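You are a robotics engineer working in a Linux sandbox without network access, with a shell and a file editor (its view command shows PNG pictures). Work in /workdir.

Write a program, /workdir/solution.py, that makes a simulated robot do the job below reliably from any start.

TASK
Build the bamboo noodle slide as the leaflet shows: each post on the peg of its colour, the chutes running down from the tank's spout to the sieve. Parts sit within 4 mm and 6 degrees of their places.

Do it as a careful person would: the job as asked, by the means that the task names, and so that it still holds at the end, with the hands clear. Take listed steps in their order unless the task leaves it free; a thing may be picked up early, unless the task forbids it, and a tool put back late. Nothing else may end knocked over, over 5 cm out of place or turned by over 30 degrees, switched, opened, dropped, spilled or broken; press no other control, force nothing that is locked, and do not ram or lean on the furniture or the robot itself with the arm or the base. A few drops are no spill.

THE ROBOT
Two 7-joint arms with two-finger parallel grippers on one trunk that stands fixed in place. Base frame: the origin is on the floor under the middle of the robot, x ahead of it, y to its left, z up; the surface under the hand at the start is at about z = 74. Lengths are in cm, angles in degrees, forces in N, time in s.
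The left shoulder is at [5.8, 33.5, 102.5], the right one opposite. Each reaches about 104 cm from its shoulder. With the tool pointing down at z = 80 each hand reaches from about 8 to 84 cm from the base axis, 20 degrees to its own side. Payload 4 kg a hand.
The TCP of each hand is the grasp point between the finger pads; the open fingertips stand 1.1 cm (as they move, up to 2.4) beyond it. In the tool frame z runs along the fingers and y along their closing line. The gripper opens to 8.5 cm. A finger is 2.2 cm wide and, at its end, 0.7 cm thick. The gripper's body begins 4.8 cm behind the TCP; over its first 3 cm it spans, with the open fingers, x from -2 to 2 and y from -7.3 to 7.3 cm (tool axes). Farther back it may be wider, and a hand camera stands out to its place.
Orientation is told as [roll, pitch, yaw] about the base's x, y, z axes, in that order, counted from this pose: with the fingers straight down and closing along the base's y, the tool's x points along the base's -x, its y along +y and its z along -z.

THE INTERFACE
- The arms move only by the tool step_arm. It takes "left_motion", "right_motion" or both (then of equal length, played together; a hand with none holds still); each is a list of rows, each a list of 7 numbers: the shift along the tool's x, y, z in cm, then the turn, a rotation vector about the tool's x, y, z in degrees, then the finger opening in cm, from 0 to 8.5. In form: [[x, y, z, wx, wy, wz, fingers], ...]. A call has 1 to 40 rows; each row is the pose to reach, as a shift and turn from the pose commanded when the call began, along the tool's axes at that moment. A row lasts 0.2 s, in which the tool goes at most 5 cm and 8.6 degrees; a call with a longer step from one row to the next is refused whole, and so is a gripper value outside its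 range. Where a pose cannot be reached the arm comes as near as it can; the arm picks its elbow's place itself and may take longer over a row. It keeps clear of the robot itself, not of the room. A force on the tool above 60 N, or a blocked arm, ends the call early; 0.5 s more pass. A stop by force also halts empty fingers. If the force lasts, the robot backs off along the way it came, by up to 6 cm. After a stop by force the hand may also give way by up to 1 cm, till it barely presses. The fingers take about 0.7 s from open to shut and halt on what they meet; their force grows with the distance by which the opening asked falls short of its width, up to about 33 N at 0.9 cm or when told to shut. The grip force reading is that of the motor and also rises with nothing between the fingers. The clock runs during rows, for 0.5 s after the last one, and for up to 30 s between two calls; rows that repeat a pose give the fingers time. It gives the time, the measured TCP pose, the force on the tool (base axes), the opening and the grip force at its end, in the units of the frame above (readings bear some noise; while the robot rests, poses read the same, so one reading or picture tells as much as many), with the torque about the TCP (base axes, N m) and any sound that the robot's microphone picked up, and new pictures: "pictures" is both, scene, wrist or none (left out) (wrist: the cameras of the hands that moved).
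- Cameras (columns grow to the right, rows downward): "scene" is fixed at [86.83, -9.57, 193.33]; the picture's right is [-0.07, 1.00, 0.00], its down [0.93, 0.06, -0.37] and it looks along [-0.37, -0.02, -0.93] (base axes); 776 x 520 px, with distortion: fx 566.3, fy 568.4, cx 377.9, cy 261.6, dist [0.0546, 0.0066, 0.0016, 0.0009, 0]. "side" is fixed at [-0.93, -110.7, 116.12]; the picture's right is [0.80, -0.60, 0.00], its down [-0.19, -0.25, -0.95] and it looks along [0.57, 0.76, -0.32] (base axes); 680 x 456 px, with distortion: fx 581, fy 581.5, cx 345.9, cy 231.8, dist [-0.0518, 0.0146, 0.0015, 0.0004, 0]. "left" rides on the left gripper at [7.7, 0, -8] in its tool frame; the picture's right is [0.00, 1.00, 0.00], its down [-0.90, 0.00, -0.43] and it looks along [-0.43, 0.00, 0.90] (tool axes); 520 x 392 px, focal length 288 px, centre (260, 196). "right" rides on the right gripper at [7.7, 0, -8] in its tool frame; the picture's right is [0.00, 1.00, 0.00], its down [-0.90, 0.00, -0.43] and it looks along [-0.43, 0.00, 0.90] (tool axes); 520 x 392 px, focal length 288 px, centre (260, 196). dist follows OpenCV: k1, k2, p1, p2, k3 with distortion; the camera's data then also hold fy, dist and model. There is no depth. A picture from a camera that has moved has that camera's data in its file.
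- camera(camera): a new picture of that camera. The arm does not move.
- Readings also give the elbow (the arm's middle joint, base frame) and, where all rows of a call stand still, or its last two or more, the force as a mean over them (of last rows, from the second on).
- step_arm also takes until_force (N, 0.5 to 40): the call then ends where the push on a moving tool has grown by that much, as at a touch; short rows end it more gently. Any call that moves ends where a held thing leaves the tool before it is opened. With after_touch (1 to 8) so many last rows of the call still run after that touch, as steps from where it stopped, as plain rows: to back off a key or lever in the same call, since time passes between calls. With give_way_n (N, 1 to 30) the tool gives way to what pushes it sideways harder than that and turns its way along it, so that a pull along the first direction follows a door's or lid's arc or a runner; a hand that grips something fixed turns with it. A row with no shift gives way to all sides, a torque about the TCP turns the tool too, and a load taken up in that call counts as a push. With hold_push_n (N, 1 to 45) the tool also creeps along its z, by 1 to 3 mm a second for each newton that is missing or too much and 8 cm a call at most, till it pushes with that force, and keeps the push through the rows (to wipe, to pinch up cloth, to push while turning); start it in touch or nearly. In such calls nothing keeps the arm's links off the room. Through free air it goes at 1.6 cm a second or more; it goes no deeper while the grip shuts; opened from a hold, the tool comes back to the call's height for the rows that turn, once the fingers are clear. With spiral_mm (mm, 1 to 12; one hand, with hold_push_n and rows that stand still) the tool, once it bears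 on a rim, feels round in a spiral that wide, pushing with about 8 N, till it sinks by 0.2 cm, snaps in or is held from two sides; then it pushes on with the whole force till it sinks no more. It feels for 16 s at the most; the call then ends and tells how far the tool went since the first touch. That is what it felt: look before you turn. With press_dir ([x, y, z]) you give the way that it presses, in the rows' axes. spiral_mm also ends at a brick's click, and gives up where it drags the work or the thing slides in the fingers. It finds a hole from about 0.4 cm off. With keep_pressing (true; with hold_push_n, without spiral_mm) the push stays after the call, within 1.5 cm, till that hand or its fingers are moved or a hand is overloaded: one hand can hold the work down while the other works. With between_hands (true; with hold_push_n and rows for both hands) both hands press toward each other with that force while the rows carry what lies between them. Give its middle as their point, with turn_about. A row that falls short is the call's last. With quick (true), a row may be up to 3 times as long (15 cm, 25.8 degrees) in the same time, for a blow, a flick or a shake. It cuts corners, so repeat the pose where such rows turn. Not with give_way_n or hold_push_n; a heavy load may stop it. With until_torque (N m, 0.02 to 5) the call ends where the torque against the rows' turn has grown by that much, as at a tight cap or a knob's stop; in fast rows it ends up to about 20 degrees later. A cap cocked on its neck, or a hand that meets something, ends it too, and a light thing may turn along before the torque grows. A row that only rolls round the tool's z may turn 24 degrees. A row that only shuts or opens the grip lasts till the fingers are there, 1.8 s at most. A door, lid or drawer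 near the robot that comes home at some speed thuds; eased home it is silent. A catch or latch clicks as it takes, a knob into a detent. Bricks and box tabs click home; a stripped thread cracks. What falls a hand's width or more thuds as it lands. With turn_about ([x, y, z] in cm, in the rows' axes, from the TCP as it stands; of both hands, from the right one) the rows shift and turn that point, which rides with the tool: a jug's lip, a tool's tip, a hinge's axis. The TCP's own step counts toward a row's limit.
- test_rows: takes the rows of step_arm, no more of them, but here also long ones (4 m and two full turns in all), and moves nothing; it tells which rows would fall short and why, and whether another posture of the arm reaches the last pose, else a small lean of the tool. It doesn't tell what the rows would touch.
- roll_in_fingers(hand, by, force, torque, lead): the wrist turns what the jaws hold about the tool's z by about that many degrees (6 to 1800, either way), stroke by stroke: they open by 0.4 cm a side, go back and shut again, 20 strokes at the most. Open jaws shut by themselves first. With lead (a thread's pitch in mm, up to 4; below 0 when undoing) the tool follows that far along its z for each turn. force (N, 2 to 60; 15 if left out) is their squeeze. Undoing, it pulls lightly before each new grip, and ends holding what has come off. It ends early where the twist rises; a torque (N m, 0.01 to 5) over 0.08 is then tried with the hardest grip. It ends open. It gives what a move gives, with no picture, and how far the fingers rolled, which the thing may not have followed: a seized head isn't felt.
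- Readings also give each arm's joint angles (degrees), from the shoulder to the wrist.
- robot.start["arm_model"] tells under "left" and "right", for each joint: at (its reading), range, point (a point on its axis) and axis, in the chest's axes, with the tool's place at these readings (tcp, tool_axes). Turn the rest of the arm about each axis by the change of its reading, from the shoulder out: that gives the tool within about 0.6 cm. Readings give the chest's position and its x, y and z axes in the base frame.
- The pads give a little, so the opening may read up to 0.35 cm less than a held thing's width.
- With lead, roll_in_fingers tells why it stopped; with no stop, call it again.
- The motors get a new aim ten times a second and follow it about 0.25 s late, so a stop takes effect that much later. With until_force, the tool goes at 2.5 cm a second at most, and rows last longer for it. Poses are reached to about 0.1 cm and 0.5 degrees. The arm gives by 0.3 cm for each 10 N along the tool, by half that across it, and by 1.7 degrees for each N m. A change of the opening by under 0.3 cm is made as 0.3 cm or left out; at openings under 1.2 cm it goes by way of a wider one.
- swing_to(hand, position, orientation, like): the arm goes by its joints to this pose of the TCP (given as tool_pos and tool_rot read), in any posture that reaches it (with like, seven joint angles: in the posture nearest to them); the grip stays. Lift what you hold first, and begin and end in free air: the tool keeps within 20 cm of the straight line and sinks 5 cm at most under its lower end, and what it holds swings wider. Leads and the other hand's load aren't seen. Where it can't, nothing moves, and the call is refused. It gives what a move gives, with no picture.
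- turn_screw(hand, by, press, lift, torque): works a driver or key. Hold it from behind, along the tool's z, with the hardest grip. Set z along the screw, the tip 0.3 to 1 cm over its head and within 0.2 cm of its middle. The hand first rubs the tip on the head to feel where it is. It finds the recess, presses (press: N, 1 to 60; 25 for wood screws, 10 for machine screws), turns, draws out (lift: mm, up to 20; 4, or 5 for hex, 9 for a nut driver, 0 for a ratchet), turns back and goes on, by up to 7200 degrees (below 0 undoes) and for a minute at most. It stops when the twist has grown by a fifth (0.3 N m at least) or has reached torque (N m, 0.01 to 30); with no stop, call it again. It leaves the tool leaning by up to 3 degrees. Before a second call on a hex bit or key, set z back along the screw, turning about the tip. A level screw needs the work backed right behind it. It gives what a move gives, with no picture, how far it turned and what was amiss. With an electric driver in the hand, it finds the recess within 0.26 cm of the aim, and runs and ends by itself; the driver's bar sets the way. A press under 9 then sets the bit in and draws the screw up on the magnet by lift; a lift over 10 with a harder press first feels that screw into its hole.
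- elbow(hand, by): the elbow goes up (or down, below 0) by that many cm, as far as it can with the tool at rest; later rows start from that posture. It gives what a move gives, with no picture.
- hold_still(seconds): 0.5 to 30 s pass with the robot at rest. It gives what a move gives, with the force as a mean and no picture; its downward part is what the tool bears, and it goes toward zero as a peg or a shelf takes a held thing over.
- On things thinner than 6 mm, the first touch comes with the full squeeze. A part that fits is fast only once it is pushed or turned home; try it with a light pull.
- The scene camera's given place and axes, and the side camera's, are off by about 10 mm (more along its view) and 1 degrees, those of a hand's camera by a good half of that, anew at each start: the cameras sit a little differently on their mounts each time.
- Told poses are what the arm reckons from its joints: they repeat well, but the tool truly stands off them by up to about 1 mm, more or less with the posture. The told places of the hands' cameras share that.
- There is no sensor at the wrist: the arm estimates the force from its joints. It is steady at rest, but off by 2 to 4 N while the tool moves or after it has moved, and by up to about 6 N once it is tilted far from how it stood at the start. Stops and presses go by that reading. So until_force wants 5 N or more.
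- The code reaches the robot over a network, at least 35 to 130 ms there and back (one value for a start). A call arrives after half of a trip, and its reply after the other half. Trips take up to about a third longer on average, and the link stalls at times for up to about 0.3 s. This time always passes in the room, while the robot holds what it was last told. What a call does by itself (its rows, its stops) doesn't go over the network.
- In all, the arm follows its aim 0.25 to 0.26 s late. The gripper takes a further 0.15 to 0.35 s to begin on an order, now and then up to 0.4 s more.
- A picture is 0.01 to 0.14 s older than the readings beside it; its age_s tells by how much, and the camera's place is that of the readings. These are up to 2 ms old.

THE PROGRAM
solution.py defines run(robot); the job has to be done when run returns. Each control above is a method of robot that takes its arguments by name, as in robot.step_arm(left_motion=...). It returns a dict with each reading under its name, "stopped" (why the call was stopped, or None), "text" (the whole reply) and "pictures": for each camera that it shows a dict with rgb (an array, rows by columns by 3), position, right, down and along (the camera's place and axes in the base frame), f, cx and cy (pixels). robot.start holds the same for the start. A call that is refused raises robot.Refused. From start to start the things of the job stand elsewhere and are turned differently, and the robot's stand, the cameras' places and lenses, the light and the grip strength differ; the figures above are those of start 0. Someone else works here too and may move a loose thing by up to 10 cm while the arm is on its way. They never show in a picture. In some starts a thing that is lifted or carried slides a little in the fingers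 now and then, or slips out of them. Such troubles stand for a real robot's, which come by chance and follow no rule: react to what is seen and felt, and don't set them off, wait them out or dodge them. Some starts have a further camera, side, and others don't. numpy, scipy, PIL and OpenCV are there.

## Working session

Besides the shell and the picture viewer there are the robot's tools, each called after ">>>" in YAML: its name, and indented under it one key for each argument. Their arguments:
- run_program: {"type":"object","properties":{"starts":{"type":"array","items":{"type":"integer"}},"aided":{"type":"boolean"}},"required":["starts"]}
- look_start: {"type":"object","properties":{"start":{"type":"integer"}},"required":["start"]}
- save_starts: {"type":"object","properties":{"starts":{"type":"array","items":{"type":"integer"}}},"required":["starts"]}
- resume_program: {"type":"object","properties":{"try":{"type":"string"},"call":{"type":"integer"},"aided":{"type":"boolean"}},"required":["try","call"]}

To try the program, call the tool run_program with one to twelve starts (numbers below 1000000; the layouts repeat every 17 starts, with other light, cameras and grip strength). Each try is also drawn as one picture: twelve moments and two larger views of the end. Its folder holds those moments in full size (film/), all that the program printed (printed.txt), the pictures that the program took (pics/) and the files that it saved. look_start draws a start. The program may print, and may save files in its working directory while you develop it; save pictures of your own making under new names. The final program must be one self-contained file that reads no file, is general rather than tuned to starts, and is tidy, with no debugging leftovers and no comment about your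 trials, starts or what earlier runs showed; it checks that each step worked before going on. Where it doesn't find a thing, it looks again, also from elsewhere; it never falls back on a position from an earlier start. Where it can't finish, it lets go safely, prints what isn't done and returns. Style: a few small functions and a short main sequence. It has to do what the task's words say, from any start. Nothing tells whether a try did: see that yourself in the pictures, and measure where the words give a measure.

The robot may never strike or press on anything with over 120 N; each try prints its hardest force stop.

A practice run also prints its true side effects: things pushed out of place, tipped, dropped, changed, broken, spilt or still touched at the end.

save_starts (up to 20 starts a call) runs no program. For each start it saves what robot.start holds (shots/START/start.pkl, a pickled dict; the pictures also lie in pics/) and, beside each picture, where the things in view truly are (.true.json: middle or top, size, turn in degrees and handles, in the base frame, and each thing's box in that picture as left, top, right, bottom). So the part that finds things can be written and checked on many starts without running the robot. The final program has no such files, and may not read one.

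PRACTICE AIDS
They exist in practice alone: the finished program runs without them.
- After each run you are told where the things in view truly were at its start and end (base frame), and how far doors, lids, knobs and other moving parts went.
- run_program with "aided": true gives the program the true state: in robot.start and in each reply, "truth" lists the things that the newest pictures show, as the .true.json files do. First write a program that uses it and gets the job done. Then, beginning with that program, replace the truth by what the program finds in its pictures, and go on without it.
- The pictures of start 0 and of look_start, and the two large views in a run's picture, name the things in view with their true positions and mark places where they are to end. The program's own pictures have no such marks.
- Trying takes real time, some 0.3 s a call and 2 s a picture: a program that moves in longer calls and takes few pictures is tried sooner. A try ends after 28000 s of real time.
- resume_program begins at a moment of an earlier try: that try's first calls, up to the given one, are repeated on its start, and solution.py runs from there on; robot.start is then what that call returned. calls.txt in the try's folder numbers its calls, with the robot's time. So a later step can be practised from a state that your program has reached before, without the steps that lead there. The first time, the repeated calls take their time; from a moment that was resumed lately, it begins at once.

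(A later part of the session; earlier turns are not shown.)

```bash
cd /workdir; cat src/c_sight.py src/d_arm.py
```

```text
# ---------------------------------------------------------------- pictures

# For each paint: hue, saturation, spread along and across the hue, log brightness and its spread, contrast with
# the surroundings and its spread, and how common the paint is.
COLOURS = np.array([
    (76, 0.43, 0.10, 0.060, 4.50, 0.45, -0.05, 0.35, 1.0),
    (46, 0.28, 0.07, 0.022, 5.10, 0.45, 0.25, 0.35, 1.0),
    (34, 0.38, 0.08, 0.022, 4.85, 0.40, 0.00, 0.25, 1.0),
    (24, 0.41, 0.06, 0.018, 5.20, 0.22, 0.00, 0.12, 3.0),
    (23, 0.60, 0.08, 0.035, 4.70, 0.40, 0.10, 0.35, 0.3),
    (22, 0.26, 0.08, 0.020, 4.65, 0.30, -0.20, 0.30, 3.0),
    (5, 0.56, 0.08, 0.040, 4.90, 0.45, 0.00, 0.30, 0.3),
    (45, 0.60, 0.08, 0.028, 4.90, 0.45, 0.10, 0.30, 0.3),
    (226, 0.40, 0.12, 0.050, 4.70, 0.50, -0.10, 0.35, 0.3),
    (30, 0.03, 0.05, 0.025, 5.25, 0.35, 0.35, 0.25, 1.0),
    (30, 0.01, 0.05, 0.030, 4.95, 0.30, 0.00, 0.12, 3.0),
    (30, 0.05, 0.12, 0.060, 3.70, 0.55, -0.20, 0.45, 2.0)])
CELL, BORDER = 0.5, 50
gripper_of = lru_cache(64)(make_gripper)


def features(rgb):
    """Two opponent colour axes, log brightness and contrast for each pixel."""
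    r, g, b = np.moveaxis(rgb, -1, 0)
    top = rgb.max(-1) + 8
    around = cv2.medianBlur(np.clip(top[::2, ::2], 0, 255).astype("u1"), 15)
    around = cv2.resize(around, top.shape[::-1]).astype("f4")
    return (r - (g + b) / 2) / top, 0.866 * (g - b) / top, np.log(top), np.log(top / around)


def paint_odds(rgb):
    """How likely each paint is at each pixel, from 0 to 255."""
    a, b, light, contrast = features(rgb)
    odds = [np.full_like(a, 2e-3)]
    for hue, saturation, along, across, bright, bright_by, lift, lift_by, share in COLOURS.astype("f4"):
        cos, sin = np.cos(np.radians(hue)), np.sin(np.radians(hue))
        off = (((a * cos + b * sin - saturation) / along) ** 2 + ((b * cos - a * sin) / across) ** 2
               + ((light - bright) / bright_by) ** 2 + ((contrast - lift) / lift_by) ** 2)
        odds.append(share / (along * across * bright_by * lift_by) * (1 + off / 8) ** -6)
    odds = np.array(odds) / sum(odds)
    odds[WOOD] += 0.4 * odds[PALE]
    odds[PALE] += 0.8 * odds[WHITE] * (light > 5.45)
    slope = np.hypot(*np.gradient(light)) + np.hypot(*np.gradient(a)) + np.hypot(*np.gradient(b))
    edge = cv2.dilate(slope ** 4 / (slope ** 4 + 0.04 ** 4), np.ones((3, 3)))
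    return (255 * np.array([*odds, odds[WHITE] + odds[GREY], edge]).clip(0, 1)).astype("u1")


def grey_of(pictures):
    """The colour that grey has in a camera's pictures."""
    pixels = np.vstack([rgb[::4, ::4].reshape(-1, 3) for rgb in pictures]).astype(float)
    pixels = pixels[(pixels.min(1) > 85) & (pixels.max(1) < 245)]
    tints, grey = pixels / pixels.mean(1, keepdims=True), np.ones(3)
    for reach in (0.16, 0.12, 0.08, 0.08):
        grey = np.median(tints[norm(tints - grey, axis=1) < reach], axis=0)
    return grey


class View:
    """A picture from a hand's camera."""

    def __init__(self, hand, picture):
        axes = Rotation.from_matrix(np.c_[picture["right"], picture["down"], picture["along"]])
        self.hand, self.told, self.raw = hand, frame(axes.as_matrix(), picture["position"]), picture["rgb"]
        self.focal, self.middle = picture["f"], np.array([picture["cx"], picture["cy"]]) - 0.5
        self.size = np.array(self.raw.shape[1::-1])
        self.gripper = Thing(gripper_of(round(min(hand.read("gripper_width"), 8.5), 1)), hand.pose)

    @property
    def T(self):
        return self.told @ self.hand.mount

    @cached_property
    def rgb(self):
        return cv2.GaussianBlur((self.raw / self.hand.grey).astype("f4"), (0, 0), 0.7)

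    @cached_property
    def odds(self):
        return paint_odds(self.rgb)

    def project(self, points):
        """Pixels and depths of points; those behind the camera land outside the picture."""
        own = (points - self.T[:3, 3]) @ self.T[:3, :3]
        depth = np.maximum(own[..., 2:], 1e-3)
        return own[..., :2] / depth * self.focal + self.middle, depth[..., 0]

    def inside(self, spots, margin=2):
        return ((spots > margin) & (spots < self.size - 1 - margin)).all(-1)

    def rays(self, spots):
        return unit(np.c_[(spots - self.middle) / self.focal, np.ones(len(spots))]) @ self.T[:3, :3].T

    def cast(self, things, spots):
        """What the pixels should show; the camera's own gripper is the last owner."""
        return cast([*things, self.gripper], self.T[:3, 3], self.rays(spots))

    def chance(self, paints, spots):
        column, row = np.moveaxis(np.clip(np.rint(spots), 0, self.size - 1).astype(int), -1, 0)
        return self.odds[paints % FACE, row, column] / 255

    def flattened(self, image, plane, cells, beyond=0):
        """An image of this view laid on a grid of cells along a frame's x (rows) and y (columns)."""
        lens = np.array([[self.focal, 0, self.middle[0]], [0, self.focal, self.middle[1]], [0, 0, 1]])
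        warp = lens @ (inv(self.T) @ plane)[:3, [1, 0, 3]] * (CELL, CELL, 1)
        return cv2.warpPerspective(image, warp, cells[::-1], borderValue=beyond,
                                   flags=cv2.WARP_INVERSE_MAP | cv2.INTER_NEAREST)

    def faces(self, thing):
        spot, depth = self.project(thing.centre)
        return depth > 2 and self.inside(spot, -0.7 * self.focal * thing.shape.radius / depth)


# ---------------------------------------------------------------- fitting a model to pictures

Outline = namedtuple("Outline", "view points along paints worth")
TRIALS = np.random.default_rng(0).normal(size=(400, 6)) * np.linspace(0, 1, 400)[:, None] ** 0.3


def across(view, points, along):
    """The pixels of edge points and the edges' normals there."""
    spots = view.project(points)[0]
    return spots, unit(view.project(points + 0.01 * along)[0] - spots) @ [[0, -1], [1, 0]]


def outline(view, things, others):
    """The edges of things that a view should show, with the paints on their two sides."""
    eye = view.T[:3, 3]
    ranges = [norm(t.centre - eye) for t in things]
    edges = [t.edges(eye, (3 + t.shape.radius / 6) * np.clip(far / 28, 0.4, 1) * far / view.focal)
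             for t, far in zip(things, ranges)]
    points, along = (np.vstack(column) for column in zip(*edges))
    seen = view.inside(view.project(points)[0], 4)
    points, along = points[seen], along[seen]
    spots, normals = across(view, points, along)
    sides = view.cast([*things, *others], np.vstack([spots - 0.2 * normals, spots + 0.2 * normals]))
    depth, paint, owner = (values.reshape(2, -1) for values in sides)
    keep = ((paint[0] != paint[1]) | (owner[0] != owner[1])) & (owner < len(things) + len(others)).all(0)
    keep &= (depth.min(0) > norm(points - eye, axis=1) - 0.6) & ((owner >= 0) & (owner < len(things))).any(0)
    paints = paint[:, keep] % FACE
    return Outline(view, points[keep], along[keep], paints, np.where(paints[0] == paints[1], 0.5, 1))


def crossings(line, spots, normals, reach):
    """For each edge point: the three offsets along its normal that look most like that edge, and how much so."""
    offsets = np.arange(-reach - 1, reach + 1.1, 0.5)
    probe = spots[:, None] + offsets[:, None] * normals[:, None]
    beside = 1.2 * (normals @ [[0, -1], [1, 0]])[:, None]
    rgb = sum(cv2.remap(line.view.rgb, (probe + k * beside).astype("f4"), None, cv2.INTER_CUBIC,
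                        borderMode=cv2.BORDER_REPLICATE) for k in (-1, 0, 1)) / 3
    slope = norm(rgb[:, 2:] - rgb[:, :-2], axis=2)
    before, here, after, probe = slope[:, :-2], slope[:, 1:-1], slope[:, 2:], probe[:, 2:-2]
    likeness = ((here >= before) & (here > after)) * here ** 2 / (here ** 2 + 8 ** 2)
    for sign, own, other in ((-1, *line.paints), (1, *line.paints[::-1])):
        chance = line.view.chance(np.where(own > 0, own, other)[:, None], probe + sign * 1.6 * normals[:, None])
        likeness = likeness * (0.3 + 0.7 * np.sqrt(np.where(own[:, None] > 0, chance, 1 - chance)))
    exact = offsets[2:-2] + 0.25 * (before - after) / np.minimum(before - 2 * here + after, -1e-6)
    best = np.argsort(-likeness, axis=1)[:, :3]
    return np.take_along_axis(exact, best, 1), np.take_along_axis(likeness, best, 1)


def evidence_of(line, change, axes, reach):
    """How the edge points' offsets follow a small motion along and about the axes, and where their edges may be."""
    view, points = line.view, moved(change, line.points)
    spots, normals = across(view, points, line.along @ change[:3, :3].T)
    depth = view.project(points)[1][:, None]
    pull = np.c_[normals * view.focal, -((spots - view.middle) * normals).sum(1)] / depth @ view.T[:3, :3].T
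    gain = np.c_[pull @ axes[:3, :3], np.radians(np.cross(points - axes[:3, 3], pull)) @ axes[:3, :3]]
    pixels = int(np.clip(2.5 * np.percentile(norm(gain * reach, axis=1), 80), 3, 40))
    return gain, *crossings(line, spots, normals, pixels), line.worth


def agreement(gain, offsets, likeness, step, blur):
    """How well each edge candidate agrees with a motion."""
    return likeness * np.exp(-0.5 * ((offsets - (step @ gain.T)[..., None]) / blur) ** 2)


def fit(things, views, others, spread, axes=None):
    """The motion that lays the things' edges on those in the views, and the share of edges that then match.

    The spread says how far the things may be off, along and about the axes (the room's, at their centre).
    """
    axes = shift(*things[0].centre) if axes is None else axes
    spread, total, change, match = np.array(spread, float), np.zeros(6), SAME, 0.0
    for stage in range(3):
        if stage < 2:
            placed, drawn = [thing.after(change) for thing in things], change
            lines = [outline(view, shown, others) for view in views if (shown := list(filter(view.faces, placed)))]
            lines = [line for line in lines if len(line.points) > 5]
            if sum(len(line.points) for line in lines) < 15:
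                return SAME, 0.0
        here = change @ axes
        found = [evidence_of(line, change @ inv(drawn), here, spread * (1, 0.2, 0)[stage]) for line in lines]
        gain, offsets, likeness, worth = (np.concatenate(column) for column in zip(*found))
        step, blur = np.zeros(6), (2.5, 1.5, 0.8)[stage]
        if stage == 0:
            few = slice(None, None, len(gain) // 300 + 1)
            blur = max(1.5, 0.35 * np.median(norm(gain * spread, axis=1)))
            scores = agreement(gain[few], offsets[few], likeness[few], TRIALS * spread, blur).max(2) @ worth[few]
            step = TRIALS[np.argmax(scores * (1 - 0.01 * (TRIALS ** 2).sum(1)))] * spread
        for blur in np.geomspace(blur, 0.8, 8):
            fits = agreement(gain, offsets, likeness, step, blur) + 1e-9
            target = (fits * offsets).sum(1) / fits.sum(1)
            weight = worth * fits.sum(1) / (fits.sum(1) + 0.15) / max(blur, 1.5) ** 2
            step = np.linalg.solve((gain.T * weight) @ gain + np.diag(spread ** -2),
                                   gain.T @ (weight * target) - total / spread ** 2)
        total += step
        change = here @ shift(*step[:3]) @ turn(*step[3:]) @ inv(axes)
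        match = np.average(agreement(gain, offsets, likeness, step, 1.0).max(1), weights=worth)
    return change, match


def colour_match(thing, views, others):
    """How well the pixels that a thing should cover have its colours; small patches count almost as large ones."""
    sums, counts = np.full(FACE, 1.5), np.full(FACE, 4.0)
    for view in filter(lambda view: view.faces(thing), views):
        spots = view.project(thing.skin[::len(thing.shape.skin) // 400 + 1])[0]
        spots = 0.92 * spots + 0.08 * spots.mean(0)
        spots = spots[view.inside(spots)]
        _, paint, owner = view.cast([thing, *others], spots)
        paint, spots = paint[owner == 0] % FACE, spots[owner == 0]
        sums += np.bincount(paint, np.sqrt(view.chance(paint, spots)), FACE)
        counts += np.bincount(paint, minlength=FACE)
    return np.average((sums / counts)[thing.shape.paints], weights=counts[thing.shape.paints] ** 0.25)


# ---------------------------------------------------------------- searching the table


@lru_cache
def template(shape, rest):
    """Groups of points that show from above on a resting shape, each with its paint and its weight."""
    thing, rng, seen = Thing(shape, shape.rests[rest]), np.random.default_rng(1), []
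    aims = thing.centre + rng.uniform(-1, 1, (5, 4000, 3)) * (shape.radius + 1.5)
    eyes = thing.centre + 90 * unit(np.array([(0, 0, 2), (1, 0, 2), (-1, 0, 2), (0, 1, 2), (0, -1, 2)]))
    for eye, rays in zip(eyes, unit(aims - eyes[:, None])):
        depth, paint, _ = cast([thing], eye, rays)
        seen.append(np.c_[eye + rays * np.minimum(depth, 200)[:, None], paint % FACE][paint % FACE % BLACK > 0])
    seen = rng.permutation(np.vstack(seen))
    counts = np.bincount(seen[:, 3].astype(int))
    groups = [(paint, seen[seen[:, 3] == paint][:50, :3], counts[paint] ** 0.3 / (counts ** 0.3).sum())
              for paint in np.flatnonzero(counts)]
    rims = rng.permutation(thing.edges(eyes[0], 0.3)[0])
    rims = rims[cast([thing], eyes[0], unit(rims - eyes[0]))[0] > norm(rims - eyes[0], axis=1) - 0.2][:50]
    gap = cKDTree(thing.skin[:, :2]).query(aims[0, :, :2])[0]
    around = np.c_[aims[0, (gap > 0.7) & (gap < 1.5), :2][:40], np.full(40, np.median(rims[:, 2]))]
    return groups + [(EDGE, rims, 0.6), (EDGE, around, -0.3), (counts.argmax(), around, -0.3)]


class Evidence:
    """How much of each paint the views show at the points of a grid, where known things leave them open."""

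    def __init__(self, views, known, low, high):
        self.corner = np.array(low) - BORDER * CELL
        self.cells = tuple(((np.array(high) - low) / CELL).astype(int) + 2 * BORDER)
        self.views, self.floors, self.layers = views, [], {}
        for view in views:
            spots = np.stack(np.meshgrid(*[np.arange(1, n, 3.0) for n in view.size]), -1)
            depth, _, owner = view.cast(known, spots.reshape(-1, 2))
            height = view.T[2, 3] + view.rays(spots.reshape(-1, 2))[:, 2] * np.minimum(depth, 500)
            covers = np.array([bool(thing.shape.grips) for thing in known] + [True, False])
            floor = np.where(covers[owner], 999, np.where(owner < 0, 0, height)).reshape(spots.shape[:2])
            self.floors.append(cv2.resize(cv2.dilate(floor.astype("f4"), np.ones((2, 2))), tuple(view.size),
                                          interpolation=cv2.INTER_NEAREST))

    def layer(self, paint, z):
        """The mean chance of a paint at a height; paint 0 gives which views see each point."""
        if (paint, z) not in self.layers:
            grid = shift(*self.corner, z), self.cells
            if paint == 0:
                layer = np.array([v.flattened(f, *grid, 999) < z + 1.5 for v, f in zip(self.views, self.floors)])
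            else:
                shown = np.sqrt(np.array([v.flattened(v.odds[paint], *grid) for v in self.views], "f4") / 255)
                layer = (shown * self.layer(0, z)).sum(0) / (self.layer(0, z).sum(0, dtype="f4") + 0.3)
            self.layers[paint, z] = layer
        return self.layers[paint, z]

    def table(self):
        """The near right and far left corners of the grey top."""
        grey = self.layer(CHINA, TABLE_TOP)[BORDER:-BORDER, BORDER:-BORDER] > 0.6
        right, left = np.flatnonzero(grey[28:96].mean(0) > 0.5)[[0, -1]]
        near = np.argmax(grey[:, right:left].mean(1) > 0.5)
        return self.corner + CELL * (BORDER + np.array([(near, right), (len(grey), left)]))

    def candidates(self, shape, rest, height, count):
        """The poses in which a shape resting at a height best explains the colours."""
        upright = shape.is_round and abs(shape.rests[rest][2, 2]) > 0.99
        yaws = 360 * spaced(360, 360 if upright else min(15, 60 / shape.radius))
        rows, columns = np.array(self.cells) - 2 * BORDER
        scores = np.zeros((len(yaws), rows, columns), "f4")
        for (paint, points, weight), (score, yaw) in itertools.product(template(shape, rest), zip(scores, yaws)):
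            cells = np.rint(moved(shift(z=height) @ turn(z=yaw), points) / CELL).astype(int) + (BORDER, BORDER, 0)
            total = np.zeros_like(score)
            for row, column, level in cells:
                total += self.layer(paint, level * CELL)[row:row + rows, column:column + columns]
            score += weight / len(points) * total
        peaks = np.argwhere(scores == ndimage.maximum_filter(scores, (3, 7, 7), mode=("wrap", "nearest", "nearest")))
        peaks = peaks[np.argsort(-scores[tuple(peaks.T)])[:count]]
        return [shift(*self.corner + CELL * (peak[1:] + BORDER), height) @ turn(z=yaws[peak[0]]) @ shape.rests[rest]
                for peak in peaks]


# ---------------------------------------------------------------- arms

SIDES = {"left": 1, "right": -1}
UPPER_ARM, FOREARM, WRIST_TO_TCP = 42.08, 31.44, 30.95
JOINT_LIMITS = np.array([175, 126, 175, 145, 175, 117, 175])
JOINT_SIGNS = {"left": np.array([-1, 1, 1, 1, 1, 1, 1]), "right": np.array([1, 1, -1, 1, -1, 1, -1])}
WIDE_OPEN = 8.5


class Trouble(Exception):
    """A step did not go as it should."""


def shoulder(side):
    return np.array([6, 33.5 * SIDES[side], 102.5])


def posture(side, poses):
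    """For tool poses: the joint angles with the elbow up, the reach to spare, and the elbow's and wrist's places."""
    wrist = poses[:, :3, 3] - WRIST_TO_TCP * poses[:, :3, 2] - shoulder(side)
    span, n = norm(wrist, axis=1, keepdims=True), unit(wrist)
    along = np.minimum((UPPER_ARM ** 2 - FOREARM ** 2 + span ** 2) / (2 * span), UPPER_ARM - 0.01)
    elbow = along * n + np.sqrt(UPPER_ARM ** 2 - along ** 2) * unit(UP - n * n[:, 2:])
    u, f, hinge = unit(elbow), unit(wrist - elbow), unit(np.cross(UP, n))
    N = np.stack([np.cross(hinge, f), hinge, f], 1) @ poses[:, :3, :3]
    joints = [np.arctan2(n[:, 1], n[:, 0]), np.arcsin((np.cross(UP, u) * hinge).sum(1)), 0 * n[:, 0],
              np.arccos((u * f).sum(1).clip(-1, 1)), np.arctan2(N[:, 1, 2], N[:, 0, 2]),
              np.arccos(N[:, 2, 2].clip(-1, 1)), np.arctan2(-N[:, 2, 1], N[:, 2, 0])]
    return (np.degrees(joints).T * JOINT_SIGNS[side], UPPER_ARM + FOREARM - span[:, 0],
            elbow + shoulder(side), wrist + shoulder(side))


def slack(side, poses):
    """How far tool poses keep from the arm's limits, a straight wrist and the robot's body, roughly in degrees."""
    joints, spare, _, wrist = posture(side, np.reshape(poses, (-1, 4, 4)))
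    to_limits = ((JOINT_LIMITS - np.abs(joints)) * (1, 1, 1, 1, 0.4, 1, 0.5)).min(1)
    to_body = np.hypot(wrist[:, 0] - 6, np.maximum(wrist[:, 1] * SIDES[side], 0)) - 15
    least = np.min([to_limits, 6 * spare, 2 * (joints[:, 5] - 12), 4 * to_body], axis=0)
    return least.reshape(np.shape(poses)[:-2])


def course_of(side, T, roll=None):
    """A tool pose as place, lean and yaw; the yaw is counted on past a full turn as the last joint's roll is."""
    lean = unit(np.cross(-UP, T[:3, 2])) * angle(-UP, T[:3, 2])
    yaw = heading(-(turn(*-lean) @ T)[:3, 0])
    joints, _, _, wrist = posture(side, T[None])
    rough = heading(wrist[0] - shoulder(side)) + 180 - SIDES[side] * (joints[0, 6] if roll is None else roll)
    return np.r_[T[:3, 3], lean[:2], yaw + 360 * np.round((rough - yaw) / 360)]


def poses_of(courses):
    flat = np.reshape(courses, (-1, 6))
    turns = (Rotation.from_rotvec(flat[:, 3:] * (1, 1, 0), degrees=True)
             * Rotation.from_rotvec(flat[:, 3:] * (0, 0, 1), degrees=True))
    poses = np.tile(SAME, (len(flat), 1, 1))
    poses[:, :3, :3], poses[:, :3, 3] = turns.as_matrix(), flat[:, :3]
    return (poses @ FINGERS_DOWN).reshape(*np.shape(courses)[:-1], 4, 4)


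def paced(courses, pace):
    """The poses of rows that follow courses at so many cm a row at the most, easing in and out."""
    gaps = np.diff(courses, axis=0)
    rows = np.r_[0, np.cumsum(np.maximum(norm(gaps[:, :3], axis=1) / pace, norm(gaps[:, 3:], axis=1) / 8) + 1e-6)]
    count = int(np.ceil(rows[-1])) + 2 if rows[-1] > 0.5 else 1
    speed = np.minimum(np.minimum(np.arange(count), np.arange(count)[::-1]) + 1, 3)
    at = rows[-1] * np.cumsum(speed) / speed.sum()
    return poses_of(np.transpose([np.interp(at, rows, column) for column in np.transpose(courses)]))


class Hand:
    """One arm: its last reading, its camera's true mounting and what it holds (in the tool's frame)."""

    def __init__(self, robot, side):
        self.robot, self.side, self.reading, self.opening = robot, side, robot.start, WIDE_OPEN
        self.mount, self.grey, self.load, self.grip = SAME, np.ones(3), None, None

    def read(self, name):
        return self.reading[f"{self.side}_{name}"]

    @property
    def pose(self):
        turned = Rotation.from_euler("xyz", self.read("tool_rot"), degrees=True).as_matrix()
        return frame(turned, self.read("tool_pos")) @ FINGERS_DOWN

    @property
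    def course(self):
        return course_of(self.side, self.pose, self.read("joint angles")[6])

    @property
    def carried(self):
        return Thing(self.load.shape, self.pose @ self.load.T)

    @property
    def holds(self):
        return max(self.grip.width - 0.6, 0.1) < self.read("gripper_width") < self.grip.width + 0.45

    def pose_for(self, goal):
        """The tool pose that has the load at a goal and is turned least from the present one."""
        return min(goal @ self.load.shape.spins @ inv(self.load.T), key=lambda T: norm(turn_of(inv(self.pose) @ T)))

    def play(self, poses, openings=None, **options):
        """Runs through the poses; tells why the arm stopped early, if it did."""
        openings = np.full(len(poses), self.opening) if openings is None else openings
        for first in range(0, len(poses), 40):
            steps = inv(self.pose) @ poses[first:first + 40]
            rows = [[*step[:3, 3].tolist(), *turn_of(step).tolist(), float(opening)]
                    for step, opening in zip(steps, openings[first:])]
            self.reading = self.robot.step_arm(**{f"{self.side}_motion": rows}, **options)
            self.opening = rows[-1][-1]
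            if self.reading["stopped"]:
                return self.reading["stopped"]
        return None

    def go(self, T, pace=2.0, **options):
        """Goes straight to a pose nearby."""
        start, end = self.course, course_of(self.side, T)
        end[5] += 360 * np.round((start[5] - end[5]) / 360)
        return self.play(paced([start, end], pace), **options)

    def set_fingers(self, opening):
        self.play([self.pose], [opening])

    def raise_elbow(self):
        """Brings the elbow back up if it has swung aside."""
        if norm(posture(self.side, self.pose[None])[2][0] - self.read("elbow")) > 11:
            self.reading = self.robot.elbow(hand=self.side, by=30)

    def look(self):
        return View(self, self.robot.camera(camera=self.side)["pictures"][self.side])
```

```bash
cd /workdir; cat src/e_bench.py src/f_plan.py
```

```text
# ---------------------------------------------------------------- what stands where

WORK_AREA = np.array([(17, -94), (92, 58)])
LEAST, SURE = 0.17, 0.3  # scores of a search
GONE, THERE = 0.14, 0.25  # shares of matching edges
FLAT = np.array([1, 1, 1e-4, 1e-4, 1e-4, 1])
LANDMARKS = np.array([(*place, BASE_TOP) for place in [*sum(PEGS.values(), []), *CUP_RINGS, TUB_RING]])
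KIT = {CHUTE: 3, TUB: 1, SIEVE: 1, TANK: 1, CUP: 2, **{post: 2 for post in POSTS.values()}, LID: 1, SPOUT: 1}
Guess = namedtuple("Guess", "score thing")


def refit(thing, views, others, spread, axes=None):
    """A thing where the views show it, and how well its edges match there."""
    change, match = fit([thing], views, others, spread, axes)
    return thing.after(change), match


def track(things, views, others, spread, wider, guesses=(SAME,), axes=None):
    """Fits things close to their poses, unless they match clearly better after a wider fit from a guessed motion."""
    def tried(guess, reach):
        change, match = fit([thing.after(guess) for thing in things], views, others, reach, axes)
        return change @ guess, match

    near = tried(SAME, spread)
    far = tried(max((tried(guess, wider) for guess in guesses), key=lambda pair: pair[1])[0], spread)
    return far if far[1] > 1.12 * near[1] + 0.02 else near


def sightings(T, views):
    """The base as each view that covers it would place it, starting from a pose, and how well it matches."""
    fits = [(view, refit(Thing(BASE, T), [view], [], FLAT * (1.3, 1.3, 1, 1, 1, 2))[0]) for view in views
            if view.inside(view.project(moved(T, LANDMARKS))[0]).sum() >= 7]
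    return [(view, *refit(base, [view], [], (0.2, 0.2, 0.5, 1, 1, 0.5))) for view, base in fits]


def find_base(views):
    guesses = [T @ end for T in Evidence(views, [], *WORK_AREA).candidates(BASE, 0, TABLE_TOP, 2)
               for end in (SAME, turn(z=180))]
    return Thing(BASE, max(guesses, key=lambda T: sum(match for *_, match in sightings(T, views))))


def calibrate(hands, views, rough):
    """Works out, from how the base shows in the views, where it is and how each camera sits on its hand."""
    def unpack(x):
        for hand, offset in zip(hands, x[3:].reshape(-1, 6)):
            hand.mount = shift(*offset[:3]) @ turn(*offset[3:])
        return shift(*x[:2]) @ rough.T @ turn(z=x[2])

    def misfit(x):
        marks = moved(unpack(x), LANDMARKS)
        errors = [(view.project(marks)[0] - spots)[view.inside(spots)].ravel() / 0.5 for view, spots in seen]
        return np.concatenate([*errors, x[3:] / 0.6])

    seen = [(view, view.project(moved(base.T, LANDMARKS))[0])
            for view, base, match in sightings(rough.T, views) if match > 0.25]
    if any(sum(view.hand is hand for view, _ in seen) < 2 for hand in hands):
        raise Trouble("the base does not show well enough")
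    return Thing(BASE, unpack(least_squares(misfit, np.zeros(3 + 6 * len(hands)), loss="soft_l1").x))


def find_leaflet(views, base):
    """The leaflet stands where the views agree on what is printed on its page."""
    def agreed(x, yaw):
        plane = shift(x, base.centre[1], TABLE_TOP) @ turn(z=yaw) @ PAGE @ turn(y=-90) @ shift(y=-40)
        shown = np.array([view.flattened(detail, plane, (40, 160)) for view, detail in zip(views, details)])
        return np.convolve(np.cbrt(shown.sum(0) ** 2 - (shown ** 2).sum(0)).sum(0), np.ones(84), "valid")

    greys = [np.log(view.rgb.mean(2) + 8) for view in views]
    details = [np.clip(cv2.GaussianBlur(g, (0, 0), 2) - cv2.GaussianBlur(g, (0, 0), 7), -0.1, 0.1) for g in greys]
    x, yaw = base.centre[0] + 24, 0
    for xs, yaws in ((np.arange(-12, 13), np.arange(-15, 16, 3)), (np.arange(-3, 4) / 4, np.arange(-2, 3))):
        x, yaw = max(itertools.product(x + xs, yaw + yaws), key=lambda guess: agreed(*guess).max())
    aside = CELL * agreed(x, yaw).argmax() - 19
    rough = Thing(LEAFLET, shift(x, base.centre[1], TABLE_TOP) @ turn(z=yaw) @ shift(y=aside))
    return refit(rough, views, [base], FLAT * (0.3, 1.5, 1, 1, 1, 0.5))[0]


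def ground(points, things, margin):
    """The height of the table, tray or base under each point, with these grown by a margin."""
    heights = np.full(len(points), TABLE_TOP)
    for thing in things:
        if thing.shape in (BASE, *TRAYS):
            half = thing.shape.solids[0].half
            on = (np.abs(moved(inv(thing.T), points)[:, :2]) < half[:2] + margin).all(1)
            heights[on] = TABLE_TOP + 2 * half[2]
    return heights


def judged(thing, views, others, spread=(0.7, 0.7, 0.5, 8, 8, 6)):
    """A guess fitted to the views and scored by its edges, its colours and how it rests on the ground."""
    thing, _ = refit(thing, views, others, spread)
    thing, match = refit(thing, views, others, (0.3, 0.3, 0.3, 5, 5, 3))
    sunk = np.max(ground(thing.skin, others, -0.3) - thing.skin[:, 2])
    score = match * colour_match(thing, views, others) * np.interp(sunk, (0.2, 1.5), (1, 0.5))
    return Guess(0 if overlaps(thing, others) else score, thing)


def settled(thing, others):
    """A thing put exactly on the ground, and exactly level, where it nearly is so."""
    T = thing.T
    for rest in thing.shape.rests:
        up = T[:3, :3] @ rest[2, :3] if thing.shape is not SPOUT else unit(UP - T[:3, 2] * T[2, 2])
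        if angle(up, UP) < 2.5:
            T = nudged(T, np.r_[0, 0, 0, unit(np.cross(up, UP)) * angle(up, UP)], thing.shape.centre)
    skin = moved(T, thing.shape.skin)
    sunk = np.max(ground(skin, others, -0.3) - skin[:, 2])
    return Thing(thing.shape, shift(z=sunk) @ T if abs(sunk) < 0.45 else T)


def overlaps(thing, others):
    near = [other.skin for other in others if norm(other.centre - thing.centre) < other.shape.radius + 2]
    return bool(near) and np.mean(cKDTree(np.vstack(near)).query(thing.skin)[0] < 0.25) > 0.3


def best_of(guesses):
    return max(guesses, key=lambda guess: guess.score)


def right_way_round(guess, views, others):
    for other in guess.thing.shape.lookalikes if guess.score > LEAST else ():
        guess = best_of([guess, judged(Thing(guess.thing.shape, guess.thing.T @ other), views, others)])
    return guess


def search(shape, views, known, area, hints=()):
    """The likeliest place of a shape besides the known things; odd rests are tried if the usual one fails."""
    evidence = Evidence(views, known, *area)
    best = best_of([Guess(-1, None), *(judged(hint, views, known) for hint in hints)])
    heights = (TRAY_TOP / 2, BASE_TOP) if hints else (TRAY_TOP / 2,)
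    for rest in range(len(shape.rests)):
        for height in heights:
            guesses = evidence.candidates(shape, rest, TABLE_TOP + height, 4)
            best = best_of([best, *(judged(Thing(shape, T), views, known) for T in guesses)])
        if best.score > SURE:
            break
    return right_way_round(best, views, known)


def find_trays(views, known, area):
    """The trays on the two sides of the base, each turned so that its x points away from the robot."""
    middle, trays = known[0].centre[1], []
    for shape, half in zip(TRAYS, ([(area[0, 0], middle), area[1]], [area[0], (area[1, 0], middle)])):
        guesses = [T @ turn(z=90 * round(-heading(T[:3, 0]) / 90))
                   for T in Evidence(views, known, *np.array(half)).candidates(shape, 0, TABLE_TOP, 5)]
        tray, match = max((refit(Thing(shape, T), views, known, FLAT * (1.5, 1.5, 1, 1, 1, 4)) for T in guesses),
                          key=lambda pair: pair[1])
        trays += [tray] if match > 0.25 else []
    return trays


# ---------------------------------------------------------------- keeping clear

BACK, LIFT, CRUISE = 4.5, 4.0, 108
Plan = namedtuple("Plan", "cost hand thing grip pick place")
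NO_PLAN = Plan(np.inf, *[None] * 5)


@lru_cache(256)
def gripper_boxes(width, opening):
    """Boxes around a gripper whose fingers move between two openings: x from, x to, |y| from, |y| to, and front."""
    tip, inner, outer = fingertips(width), width / 2, opening / 2
    return np.array([(-1.1, 1.1, inner, outer + 0.75, tip), (-1.1, 1.1, inner, outer + 1.45, tip - 0.6),
                     (-1.5, 1.5, inner, outer + 3.0, tip - 3.75), (-2, 2, inner, outer + 3.8, tip - 5.5),
                     (-2, 2, 0, 7.2, -6), (-2, 2, 0, 3.75, -4.8), (-3.75, 3.75, 0, 3.75, -10.5),
                     (6.5, 10.2, 0, 1.4, -8.6), (-5.7, -3, 0, 2, -8.6), (-5, 8.3, 0, 4.8, -14.2)])


def box_gap(boxes, points):
    """The least distance, up to 3 cm, from points in the tool's frame to boxes that reach back to the wrist."""
    x, y, z = points[:, 0], np.abs(points[:, 1]), points[:, 2]
    near = (y < 11) & (x > -9) & (x < 13) & (z < 5.5) & (z > -38)
    x, y, z = x[near, None], y[near, None], z[near, None]
    gaps = [np.maximum(boxes[:, 0] - x, x - boxes[:, 1]), np.maximum(boxes[:, 2] - y, y - boxes[:, 3]), z - boxes[:, 4]]
    return np.sqrt((np.maximum(gaps, 0) ** 2).sum(0).min(initial=9))


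class Room:
    """The things that a hand and its load have to keep clear of."""

    def __init__(self, things):
        self.things = things
        points = np.vstack([thing.skin for thing in things])
        self.points = points[points[:, 2] > ground(points, things, 0.1) + 0.1]
        self.tree = cKDTree(self.points)

    def height(self, points):
        return np.min(points[:, 2] - ground(points, self.things, 0.3))

    def gaps(self, side, T, boxes, load=None):
        """How far an arm with its tool at a pose, and its load, stay from the things and from the ground."""
        corners = np.vstack([np.c_[boxes[:, x], y * boxes[:, 3], boxes[:, 4]] for x in (0, 1) for y in (-1, 1)])
        _, _, (elbow,), (wrist,) = posture(side, T[None])
        arm = np.linspace(wrist, elbow, 8)
        aside = min(box_gap(boxes, moved(inv(T), self.points)), self.tree.query(arm, distance_upper_bound=12)[0].min() - 7)
        above = min(self.height(moved(T, corners)), self.height(arm) - 7)
        if load is not None:
            skin = moved(T @ load.T, load.shape.skin[::4])
            aside, above = min(aside, self.tree.query(skin, distance_upper_bound=3)[0].min()), min(above, self.height(skin))
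        return aside, above

    def crowding(self, side, T, grip):
        """The cost of the gripper's nearness to things while it opens or shuts at a pose, or lifts from there."""
        aside, above = self.gaps(side, T, gripper_boxes(grip.width, grip.opening))
        if aside < 0.2 or above < 0.12:
            return np.inf
        if T[2, 2] > -0.99:
            lifted = [self.gaps(side, shift(z=z) @ T, gripper_boxes(grip.width, grip.width))[0] for z in (2.5, 6)]
            aside = min(aside, *lifted)
        return 8 * max(0, 1 - aside / 1.3) ** 2 if aside >= 0.2 else np.inf

    def cheapest(self, side, poses, costs, grip, bound=np.inf):
        """Of poses with costs of their own, the one that costs least with its crowding, if under a bound."""
        best = None
        for index in np.argsort(costs):
            if costs[index] >= bound:
                break
            cost = costs[index] + self.crowding(side, poses[index], grip)
            if cost < bound:
                bound, best = cost, poses[index]
        return (np.inf if best is None else bound), best


def strain(side, poses):
    """The cost of working at poses, which the arm must also reach when drawn back and when lifted."""
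    least = np.min([slack(side, p) for p in (poses, poses @ shift(z=-BACK), shift(z=LIFT + 2) @ poses)], axis=0)
    return np.where(least > 4, 8 * np.maximum(0, 1 - least / 28) ** 2, np.inf)


@lru_cache
def usable_grips(shape):
    """The grips in which only the fingers' pads touch the shape."""
    return [grip for grip in shape.grips
            if box_gap(gripper_boxes(grip.width + 0.5, grip.width)[2:], moved(inv(grip.T), shape.skin)) > 0.25]


def plan_move(hands, thing, goal, room, whim, firm=True, bound=np.inf):
    """The cheapest way to take a thing to a goal in one grip; whims are random costs that vary a second try."""
    grips, best = [grip for grip in usable_grips(thing.shape) if grip.firm or not firm], NO_PLAN
    tools = thing.shape.spins[None] @ np.array([grip.T for grip in grips])[:, None]
    for hand in hands:
        picks, places = thing.T @ tools, goal @ tools
        pick_costs, place_costs = strain(hand.side, picks), strain(hand.side, places)
        own = np.array([grip.cost for grip in grips]) + whim(len(grips))
        floors = own + pick_costs.min(1) + place_costs.min(1)
        for k in np.argsort(floors):
            spare = min(bound, best.cost) - own[k]
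            if floors[k] >= spare + own[k]:
                break
            first, pick = room.cheapest(hand.side, picks[k], pick_costs[k], grips[k], spare - place_costs[k].min())
            if pick is not None:
                second, place = room.cheapest(hand.side, places[k], place_costs[k], grips[k], spare - first)
                if place is not None:
                    best = Plan(own[k] + first + second, hand, thing, grips[k], pick, place)
    return best


def free_spots(shape, rest, room, area):
    """Poses for a resting shape on level ground with room around it, the roomiest and most central first."""
    flat, spots = cKDTree(room.points[:, :2]), []
    outline_of_foot = moved(rest, shape.skin[::9])
    for x, y in itertools.product(np.arange(area[0, 0] + 5, 75, 2.0), np.arange(area[0, 1] + 8, area[1, 1] - 8, 2.0)):
        for yaw in (0,) if shape.is_round and abs(rest[2, 2]) > 0.99 else range(0, 360, 45):
            foot = moved(shift(x, y) @ turn(z=yaw), outline_of_foot)
            room_left = min(flat.query(foot[:, :2], distance_upper_bound=7)[0].min(), 6, foot[:, 0].min() - area[0, 0])
            if room_left > 2:
                heights = ground(np.vstack([foot + (a, b, 0) for a in (-1, 1) for b in (-1, 1)]), room.things, 0)
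                if np.ptp(heights) == 0 and heights[0] < TABLE_TOP + BASE_TOP - 0.1:
                    spots.append((np.hypot(x - 45, y + 3) / 8 - room_left, shift(x, y, heights[0]) @ turn(z=yaw) @ rest))
    return [T for _, T in sorted(spots, key=lambda spot: spot[0])]


def within_reach(side, courses, wanted):
    """The courses, each moved toward or away from the shoulder as little as it takes to have the wanted slack."""
    out = courses[:, :2] - shoulder(side)[:2]
    way = np.c_[unit(out) * np.sign(48 - norm(out, axis=1, keepdims=True)), np.zeros((len(out), 4))]
    tries = courses[:, None] + np.arange(0, 20, 0.5)[:, None] * way[:, None]
    good = slack(side, poses_of(tries)) >= wanted
    return tries[np.arange(len(tries)), good.argmax(1)] if good.any(1).all() else None


def high_route(hand, goal):
    """Three legs to a high pose that keep above anything that may stand on the table."""
    start, end = hand.course, course_of(hand.side, goal)
    raised = np.r_[start[:2], max(start[2], CRUISE - 2), start[3:]]
    return [start, raised], [raised, end], [end, end]


def route(hand, goal, room, opening):
    """Three legs to a pose: up, across at the lowest height that is clear, and down; or straight to one nearby."""
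    def clear(leg, boxes, least):
        return leg is not None and all((np.array(room.gaps(hand.side, T, boxes, hand.load)) >= least).all()
                                       for T in poses_of(leg))

    def line(a, b):
        count = int(max(norm((b - a)[:3]) / 1.5, norm((b - a)[3:]) / 6)) + 2
        return within_reach(hand.side, np.linspace(a, b, count), wanted)

    ends = hand.course, course_of(hand.side, goal)
    wanted = min(8, slack(hand.side, poses_of(ends)).min() - 0.01)
    width = round(min(hand.read("gripper_width"), WIDE_OPEN), 1)
    openings = (width, width, width) if hand.load else (width, max(width, opening), opening)
    boxes = [gripper_boxes(min(width, each), each) for each in openings]
    least = [0.6 * np.minimum(room.gaps(hand.side, poses_of(end), box, hand.load), 1) - 0.01
             for end, box in zip(ends, boxes[::2])]
    if norm((ends[1] - ends[0]) * (1, 1, 1, 0.3, 0.3, 0.3)) < 10 and clear(line(*ends), boxes[1], np.min(least, 0) / 0.65):
        return [ends[0]] * 2, line(*ends), [ends[1]] * 2
    for height in max(ends[0][2], ends[1][2]) + np.arange(0, 40, 1.5):
        first, last = (np.r_[end[:2], height, end[3:]] for end in ends)
        across_there = line(first, last)
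        if clear(across_there, boxes[1], 2):
            legs = [line(ends[0], first), across_there, line(last, ends[1])]
            if clear(legs[0], boxes[0], least[0]) and clear(legs[2], boxes[2], least[1]):
                return legs
    raise Trouble("there is no clear way")
```

```bash
cd /workdir; cat src/g_look.py
```

```text
# ---------------------------------------------------------------- moving about and looking

SURVEY = {"right": [(48, -5, -90), (62, -25, -90), (40, -42, -90), (55, -54, -90), (42, -74, 90), (62, -52, 90),
                    (44, -34, 90)],
          "left": [(62, 24, 90), (42, 12, 90), (55, -5, 90), (44, 4, -90), (60, 20, -90), (42, 36, -90)]}
CAMERA = np.array([7.7, 0, -8])
CAMERA_SLANT = 25.6


def sits_at(thing, goal):
    """Whether a thing is within the task's tolerance of a pose."""
    off, shape = inv(goal) @ thing.T, thing.shape
    turned = min(angle((off @ spin)[:3, 2], UP) for spin in shape.spins) if shape.is_round else norm(turn_of(off))
    return norm(moved(off, shape.centre) - shape.centre) < 0.4 and turned < 6


class Bench:
    """The hands, and what is known to stand where; lost things keep the pose in which they were last seen."""

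    def __init__(self, robot):
        self.hands = [Hand(robot, side) for side in SURVEY]
        self.base, self.area, self.random = None, None, np.random.default_rng(0)
        self.fixtures, self.loose, self.lost, self.built = [], [], [], {}

    def things(self, *without):
        everything = (self.base, *self.fixtures, *self.built.values(), *self.loose)
        return [thing for thing in everything if thing not in without]

    def room(self, *without):
        return Room(self.things(*without) + self.lost)

    def missing(self):
        held = [hand.load for hand in self.hands if hand.load]
        return list((Counter(KIT) - Counter(thing.shape for thing in self.things() + held)).elements())

    def to_do(self):
        return [index for index in range(len(STEPS)) if index not in self.built]

    def add(self, thing):
        """Notes a thing as built if it sits in a free place of its kind, and else as loose."""
        for index in self.to_do():
            step = STEPS[index]
            if step.shape is thing.shape and all(k in self.built for k, _ in step.anchors):
                if sits_at(thing, self.goal(step)):
                    self.built[index] = thing
                    return
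        self.loose.append(settled(thing, self.things()))

    def remove(self, thing):
        self.loose = [other for other in self.loose if other is not thing]
        self.built = {index: other for index, other in self.built.items() if other is not thing}

    def lose(self, thing):
        self.remove(thing)
        self.lost.append(thing)

    def move_base(self, change):
        for thing in (self.base, *self.built.values()):
            thing.T = change @ thing.T

    def way(self, step):
        return self.base.T[:3, :3] @ step.way

    def goal(self, step):
        """Where a step's part belongs, given where the parts that carry it really stand."""
        goal = self.base.T @ step.T
        if not step.anchors:
            return goal
        meant = np.array([moved(self.base.T @ STEPS[k].T, point) for k, point in step.anchors])
        found = np.array([moved(self.built[k].T, point) for k, point in step.anchors])
        yaw = heading(found[-1] - found[0]) - heading(meant[-1] - meant[0])
        return shift(*found.mean(0)[:2]) @ turn(z=yaw) @ shift(*-meant.mean(0)[:2]) @ goal


def viewpoint(place, yaw, off):
    """The tool pose that has the camera at a place, looking so many degrees off straight down."""
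    return shift(*place) @ turn(z=yaw) @ turn(y=CAMERA_SLANT - off) @ FINGERS_DOWN @ shift(*-CAMERA)


def travel(bench, hand, goal, opening=WIDE_OPEN):
    """Goes to a pose, clear of everything known, and sets an empty hand's opening on the way."""
    opening = hand.opening if hand.load else opening
    legs = route(hand, goal, bench.room(), opening) if bench.base else high_route(hand, goal)
    up, *onward = (paced(leg, pace) for leg, pace in zip(legs, (3.5, 4.6, 3)))
    stop = hand.play(np.vstack([up, *onward]), [hand.opening] * len(up) + [opening] * sum(map(len, onward)))
    note("travel", hand.side, goal[:3, 3], stop, gap(hand.pose, goal), hand.read("joint angles"))  # DEV
    if stop or norm(hand.pose[:3, 3] - goal[:3, 3]) > 0.8:
        raise Trouble(f"the {hand.side} hand was stopped on its way")
    hand.raise_elbow()


def park(bench, hand):
    """Takes a hand out of the way, high at its own side."""
    goal = poses_of([42, 62 * SIDES[hand.side], CRUISE, 0, 0, 180])
    if norm(hand.pose[:3, 3] - goal[:3, 3]) > 2:
        travel(bench, hand, goal)


def make_way(bench, hand):
    for other in bench.hands:
        if other is not hand:
            park(bench, other)


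def sweep(bench, scatter=0):
    """Views of the whole table, from places scattered by so much."""
    views = []
    for hand in bench.hands:
        make_way(bench, hand)
        for x, y, yaw in SURVEY[hand.side]:
            aside = shift(*bench.random.uniform(-scatter, scatter, 2))
            travel(bench, hand, aside @ viewpoint((x, y, CRUISE + 9), yaw, 12))
            views.append(hand.look())
    return views


def vantage_points(hand, target, room, height):
    """The poses from which a hand's camera can look down on a point from a height above it."""
    poses = np.array([viewpoint(target + height * (UP - np.tan(np.radians(off)) * turn(z=yaw)[:3, 0]), yaw, off)
                      for off in (22, 38) for yaw in range(0, 360, 20)])
    poses = poses[slack(hand.side, poses) > 12]
    return [T for T in poses if min(room.gaps(hand.side, T, gripper_boxes(0, WIDE_OPEN))) > 2.5]


def look_around(bench, target, count, hands, height=29):
    """Views of a point from sides far apart, by whichever of the hands has most choice."""
    def novelty(T):
        return min([angle(T[:3, 0], other[:3, 0]) for other in chosen], default=0) + 40 * bench.random.random()

    choices = {hand: vantage_points(hand, target, bench.room(), height) for hand in hands}
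    hand, chosen, views = max(hands, key=lambda hand: len(choices[hand])), [], []
    for _ in choices[hand][:count]:
        chosen.append(max(choices[hand], key=novelty))
    make_way(bench, hand)
    for T in sorted(chosen, key=lambda T: abs(course_of(hand.side, T)[5] - hand.course[5])):
        travel(bench, hand, T)
        views.append(hand.look())
    return views


def shows(views, thing, others):
    """Whether enough of a thing's edges lie open to the views to judge it by."""
    views = [view for view in views if view.inside(view.project(thing.centre)[0])]
    return sum(len(outline(view, [thing], others).points) for view in views) > 40


def recheck(bench, views, things):
    """Counts those of the things as lost that the views should show but don't."""
    for thing in list(things):
        others = bench.things(thing)
        if shows(views, thing, others):
            match = refit(thing, views, others, (0.2, 0.2, 0.15, 2, 2, 2))[1]
            if match < GONE:
                note("gone", round(match, 2), desc(thing))  # DEV
                snap("gone", views[0], [thing], others)  # DEV
                bench.lose(thing)


def find_missing(bench, views, area, least):
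    for shape in bench.missing():
        hints = [thing for thing in bench.lost if thing.shape is shape]
        score, thing = search(shape, views, bench.things(), area, hints)
        note("search", round(score, 2), desc(thing), truth_near(thing))  # DEV
        if score > least:
            bench.add(thing)


def survey(bench, scatter):
    """Finds the base, calibrates the cameras on it and finds everything else."""
    bench.base = None
    views = sweep(bench, scatter)
    for hand in bench.hands:
        hand.grey = grey_of([view.raw for view in views if view.hand is hand])
    bench.base = find_base(views)
    bench.fixtures = [find_leaflet(views, bench.base)]
    for hand in bench.hands[::-1]:
        views += look_around(bench, bench.base.centre, 2, [hand])
    bench.base = calibrate(bench.hands, views, bench.base)
    bench.fixtures = [find_leaflet(views, bench.base)]
    bench.area = Evidence(views, [bench.base], *WORK_AREA).table()
    bench.fixtures += find_trays(views, bench.things(), bench.area)
    note("base", desc(bench.base), bench.area.ravel(), *map(desc, bench.fixtures))  # DEV
    find_missing(bench, views, bench.area, LEAST)


def follow_base(bench):
    """Finds the base again, with all that is built on it."""
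    views = look_around(bench, bench.base.centre, 3, bench.hands)
    site = [bench.base, *bench.built.values()]
    guesses = [T @ end @ inv(bench.base.T) for end in (SAME, turn(z=180))
               for T in Evidence(views, [], *bench.area).candidates(BASE, 0, TABLE_TOP, 2)]
    change, match = track(site, views, bench.things(*site), FLAT * 0.3, FLAT * 1.5, [SAME, *guesses])
    note("follow", round(match, 2), gap(bench.base.T, change @ bench.base.T))  # DEV
    if match > THERE:
        bench.move_base(change)
    recheck(bench, views, [*bench.loose, *bench.built.values()])


def look_for_missing(bench):
    """Looks for what is missing, first near where it was last seen and then all over the table."""
    if bench.base in bench.lost:
        bench.lost.remove(bench.base)
        follow_base(bench)
    if bench.lost:
        low, high = bench.area
        middle = np.clip(bench.lost[0].centre[:2], low + 3, high - 3)
        views = look_around(bench, np.r_[middle, TABLE_TOP + 2], 3, bench.hands)
        recheck(bench, views, [*bench.loose, *bench.built.values()])
        find_missing(bench, views, np.clip([middle - 20, middle + 20], low, high), SURE)
    if bench.missing():
        views = sweep(bench, scatter=4)
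        recheck(bench, views, [*bench.loose, *bench.built.values()])
        find_missing(bench, views, bench.area, LEAST)
    bench.lost = []
```

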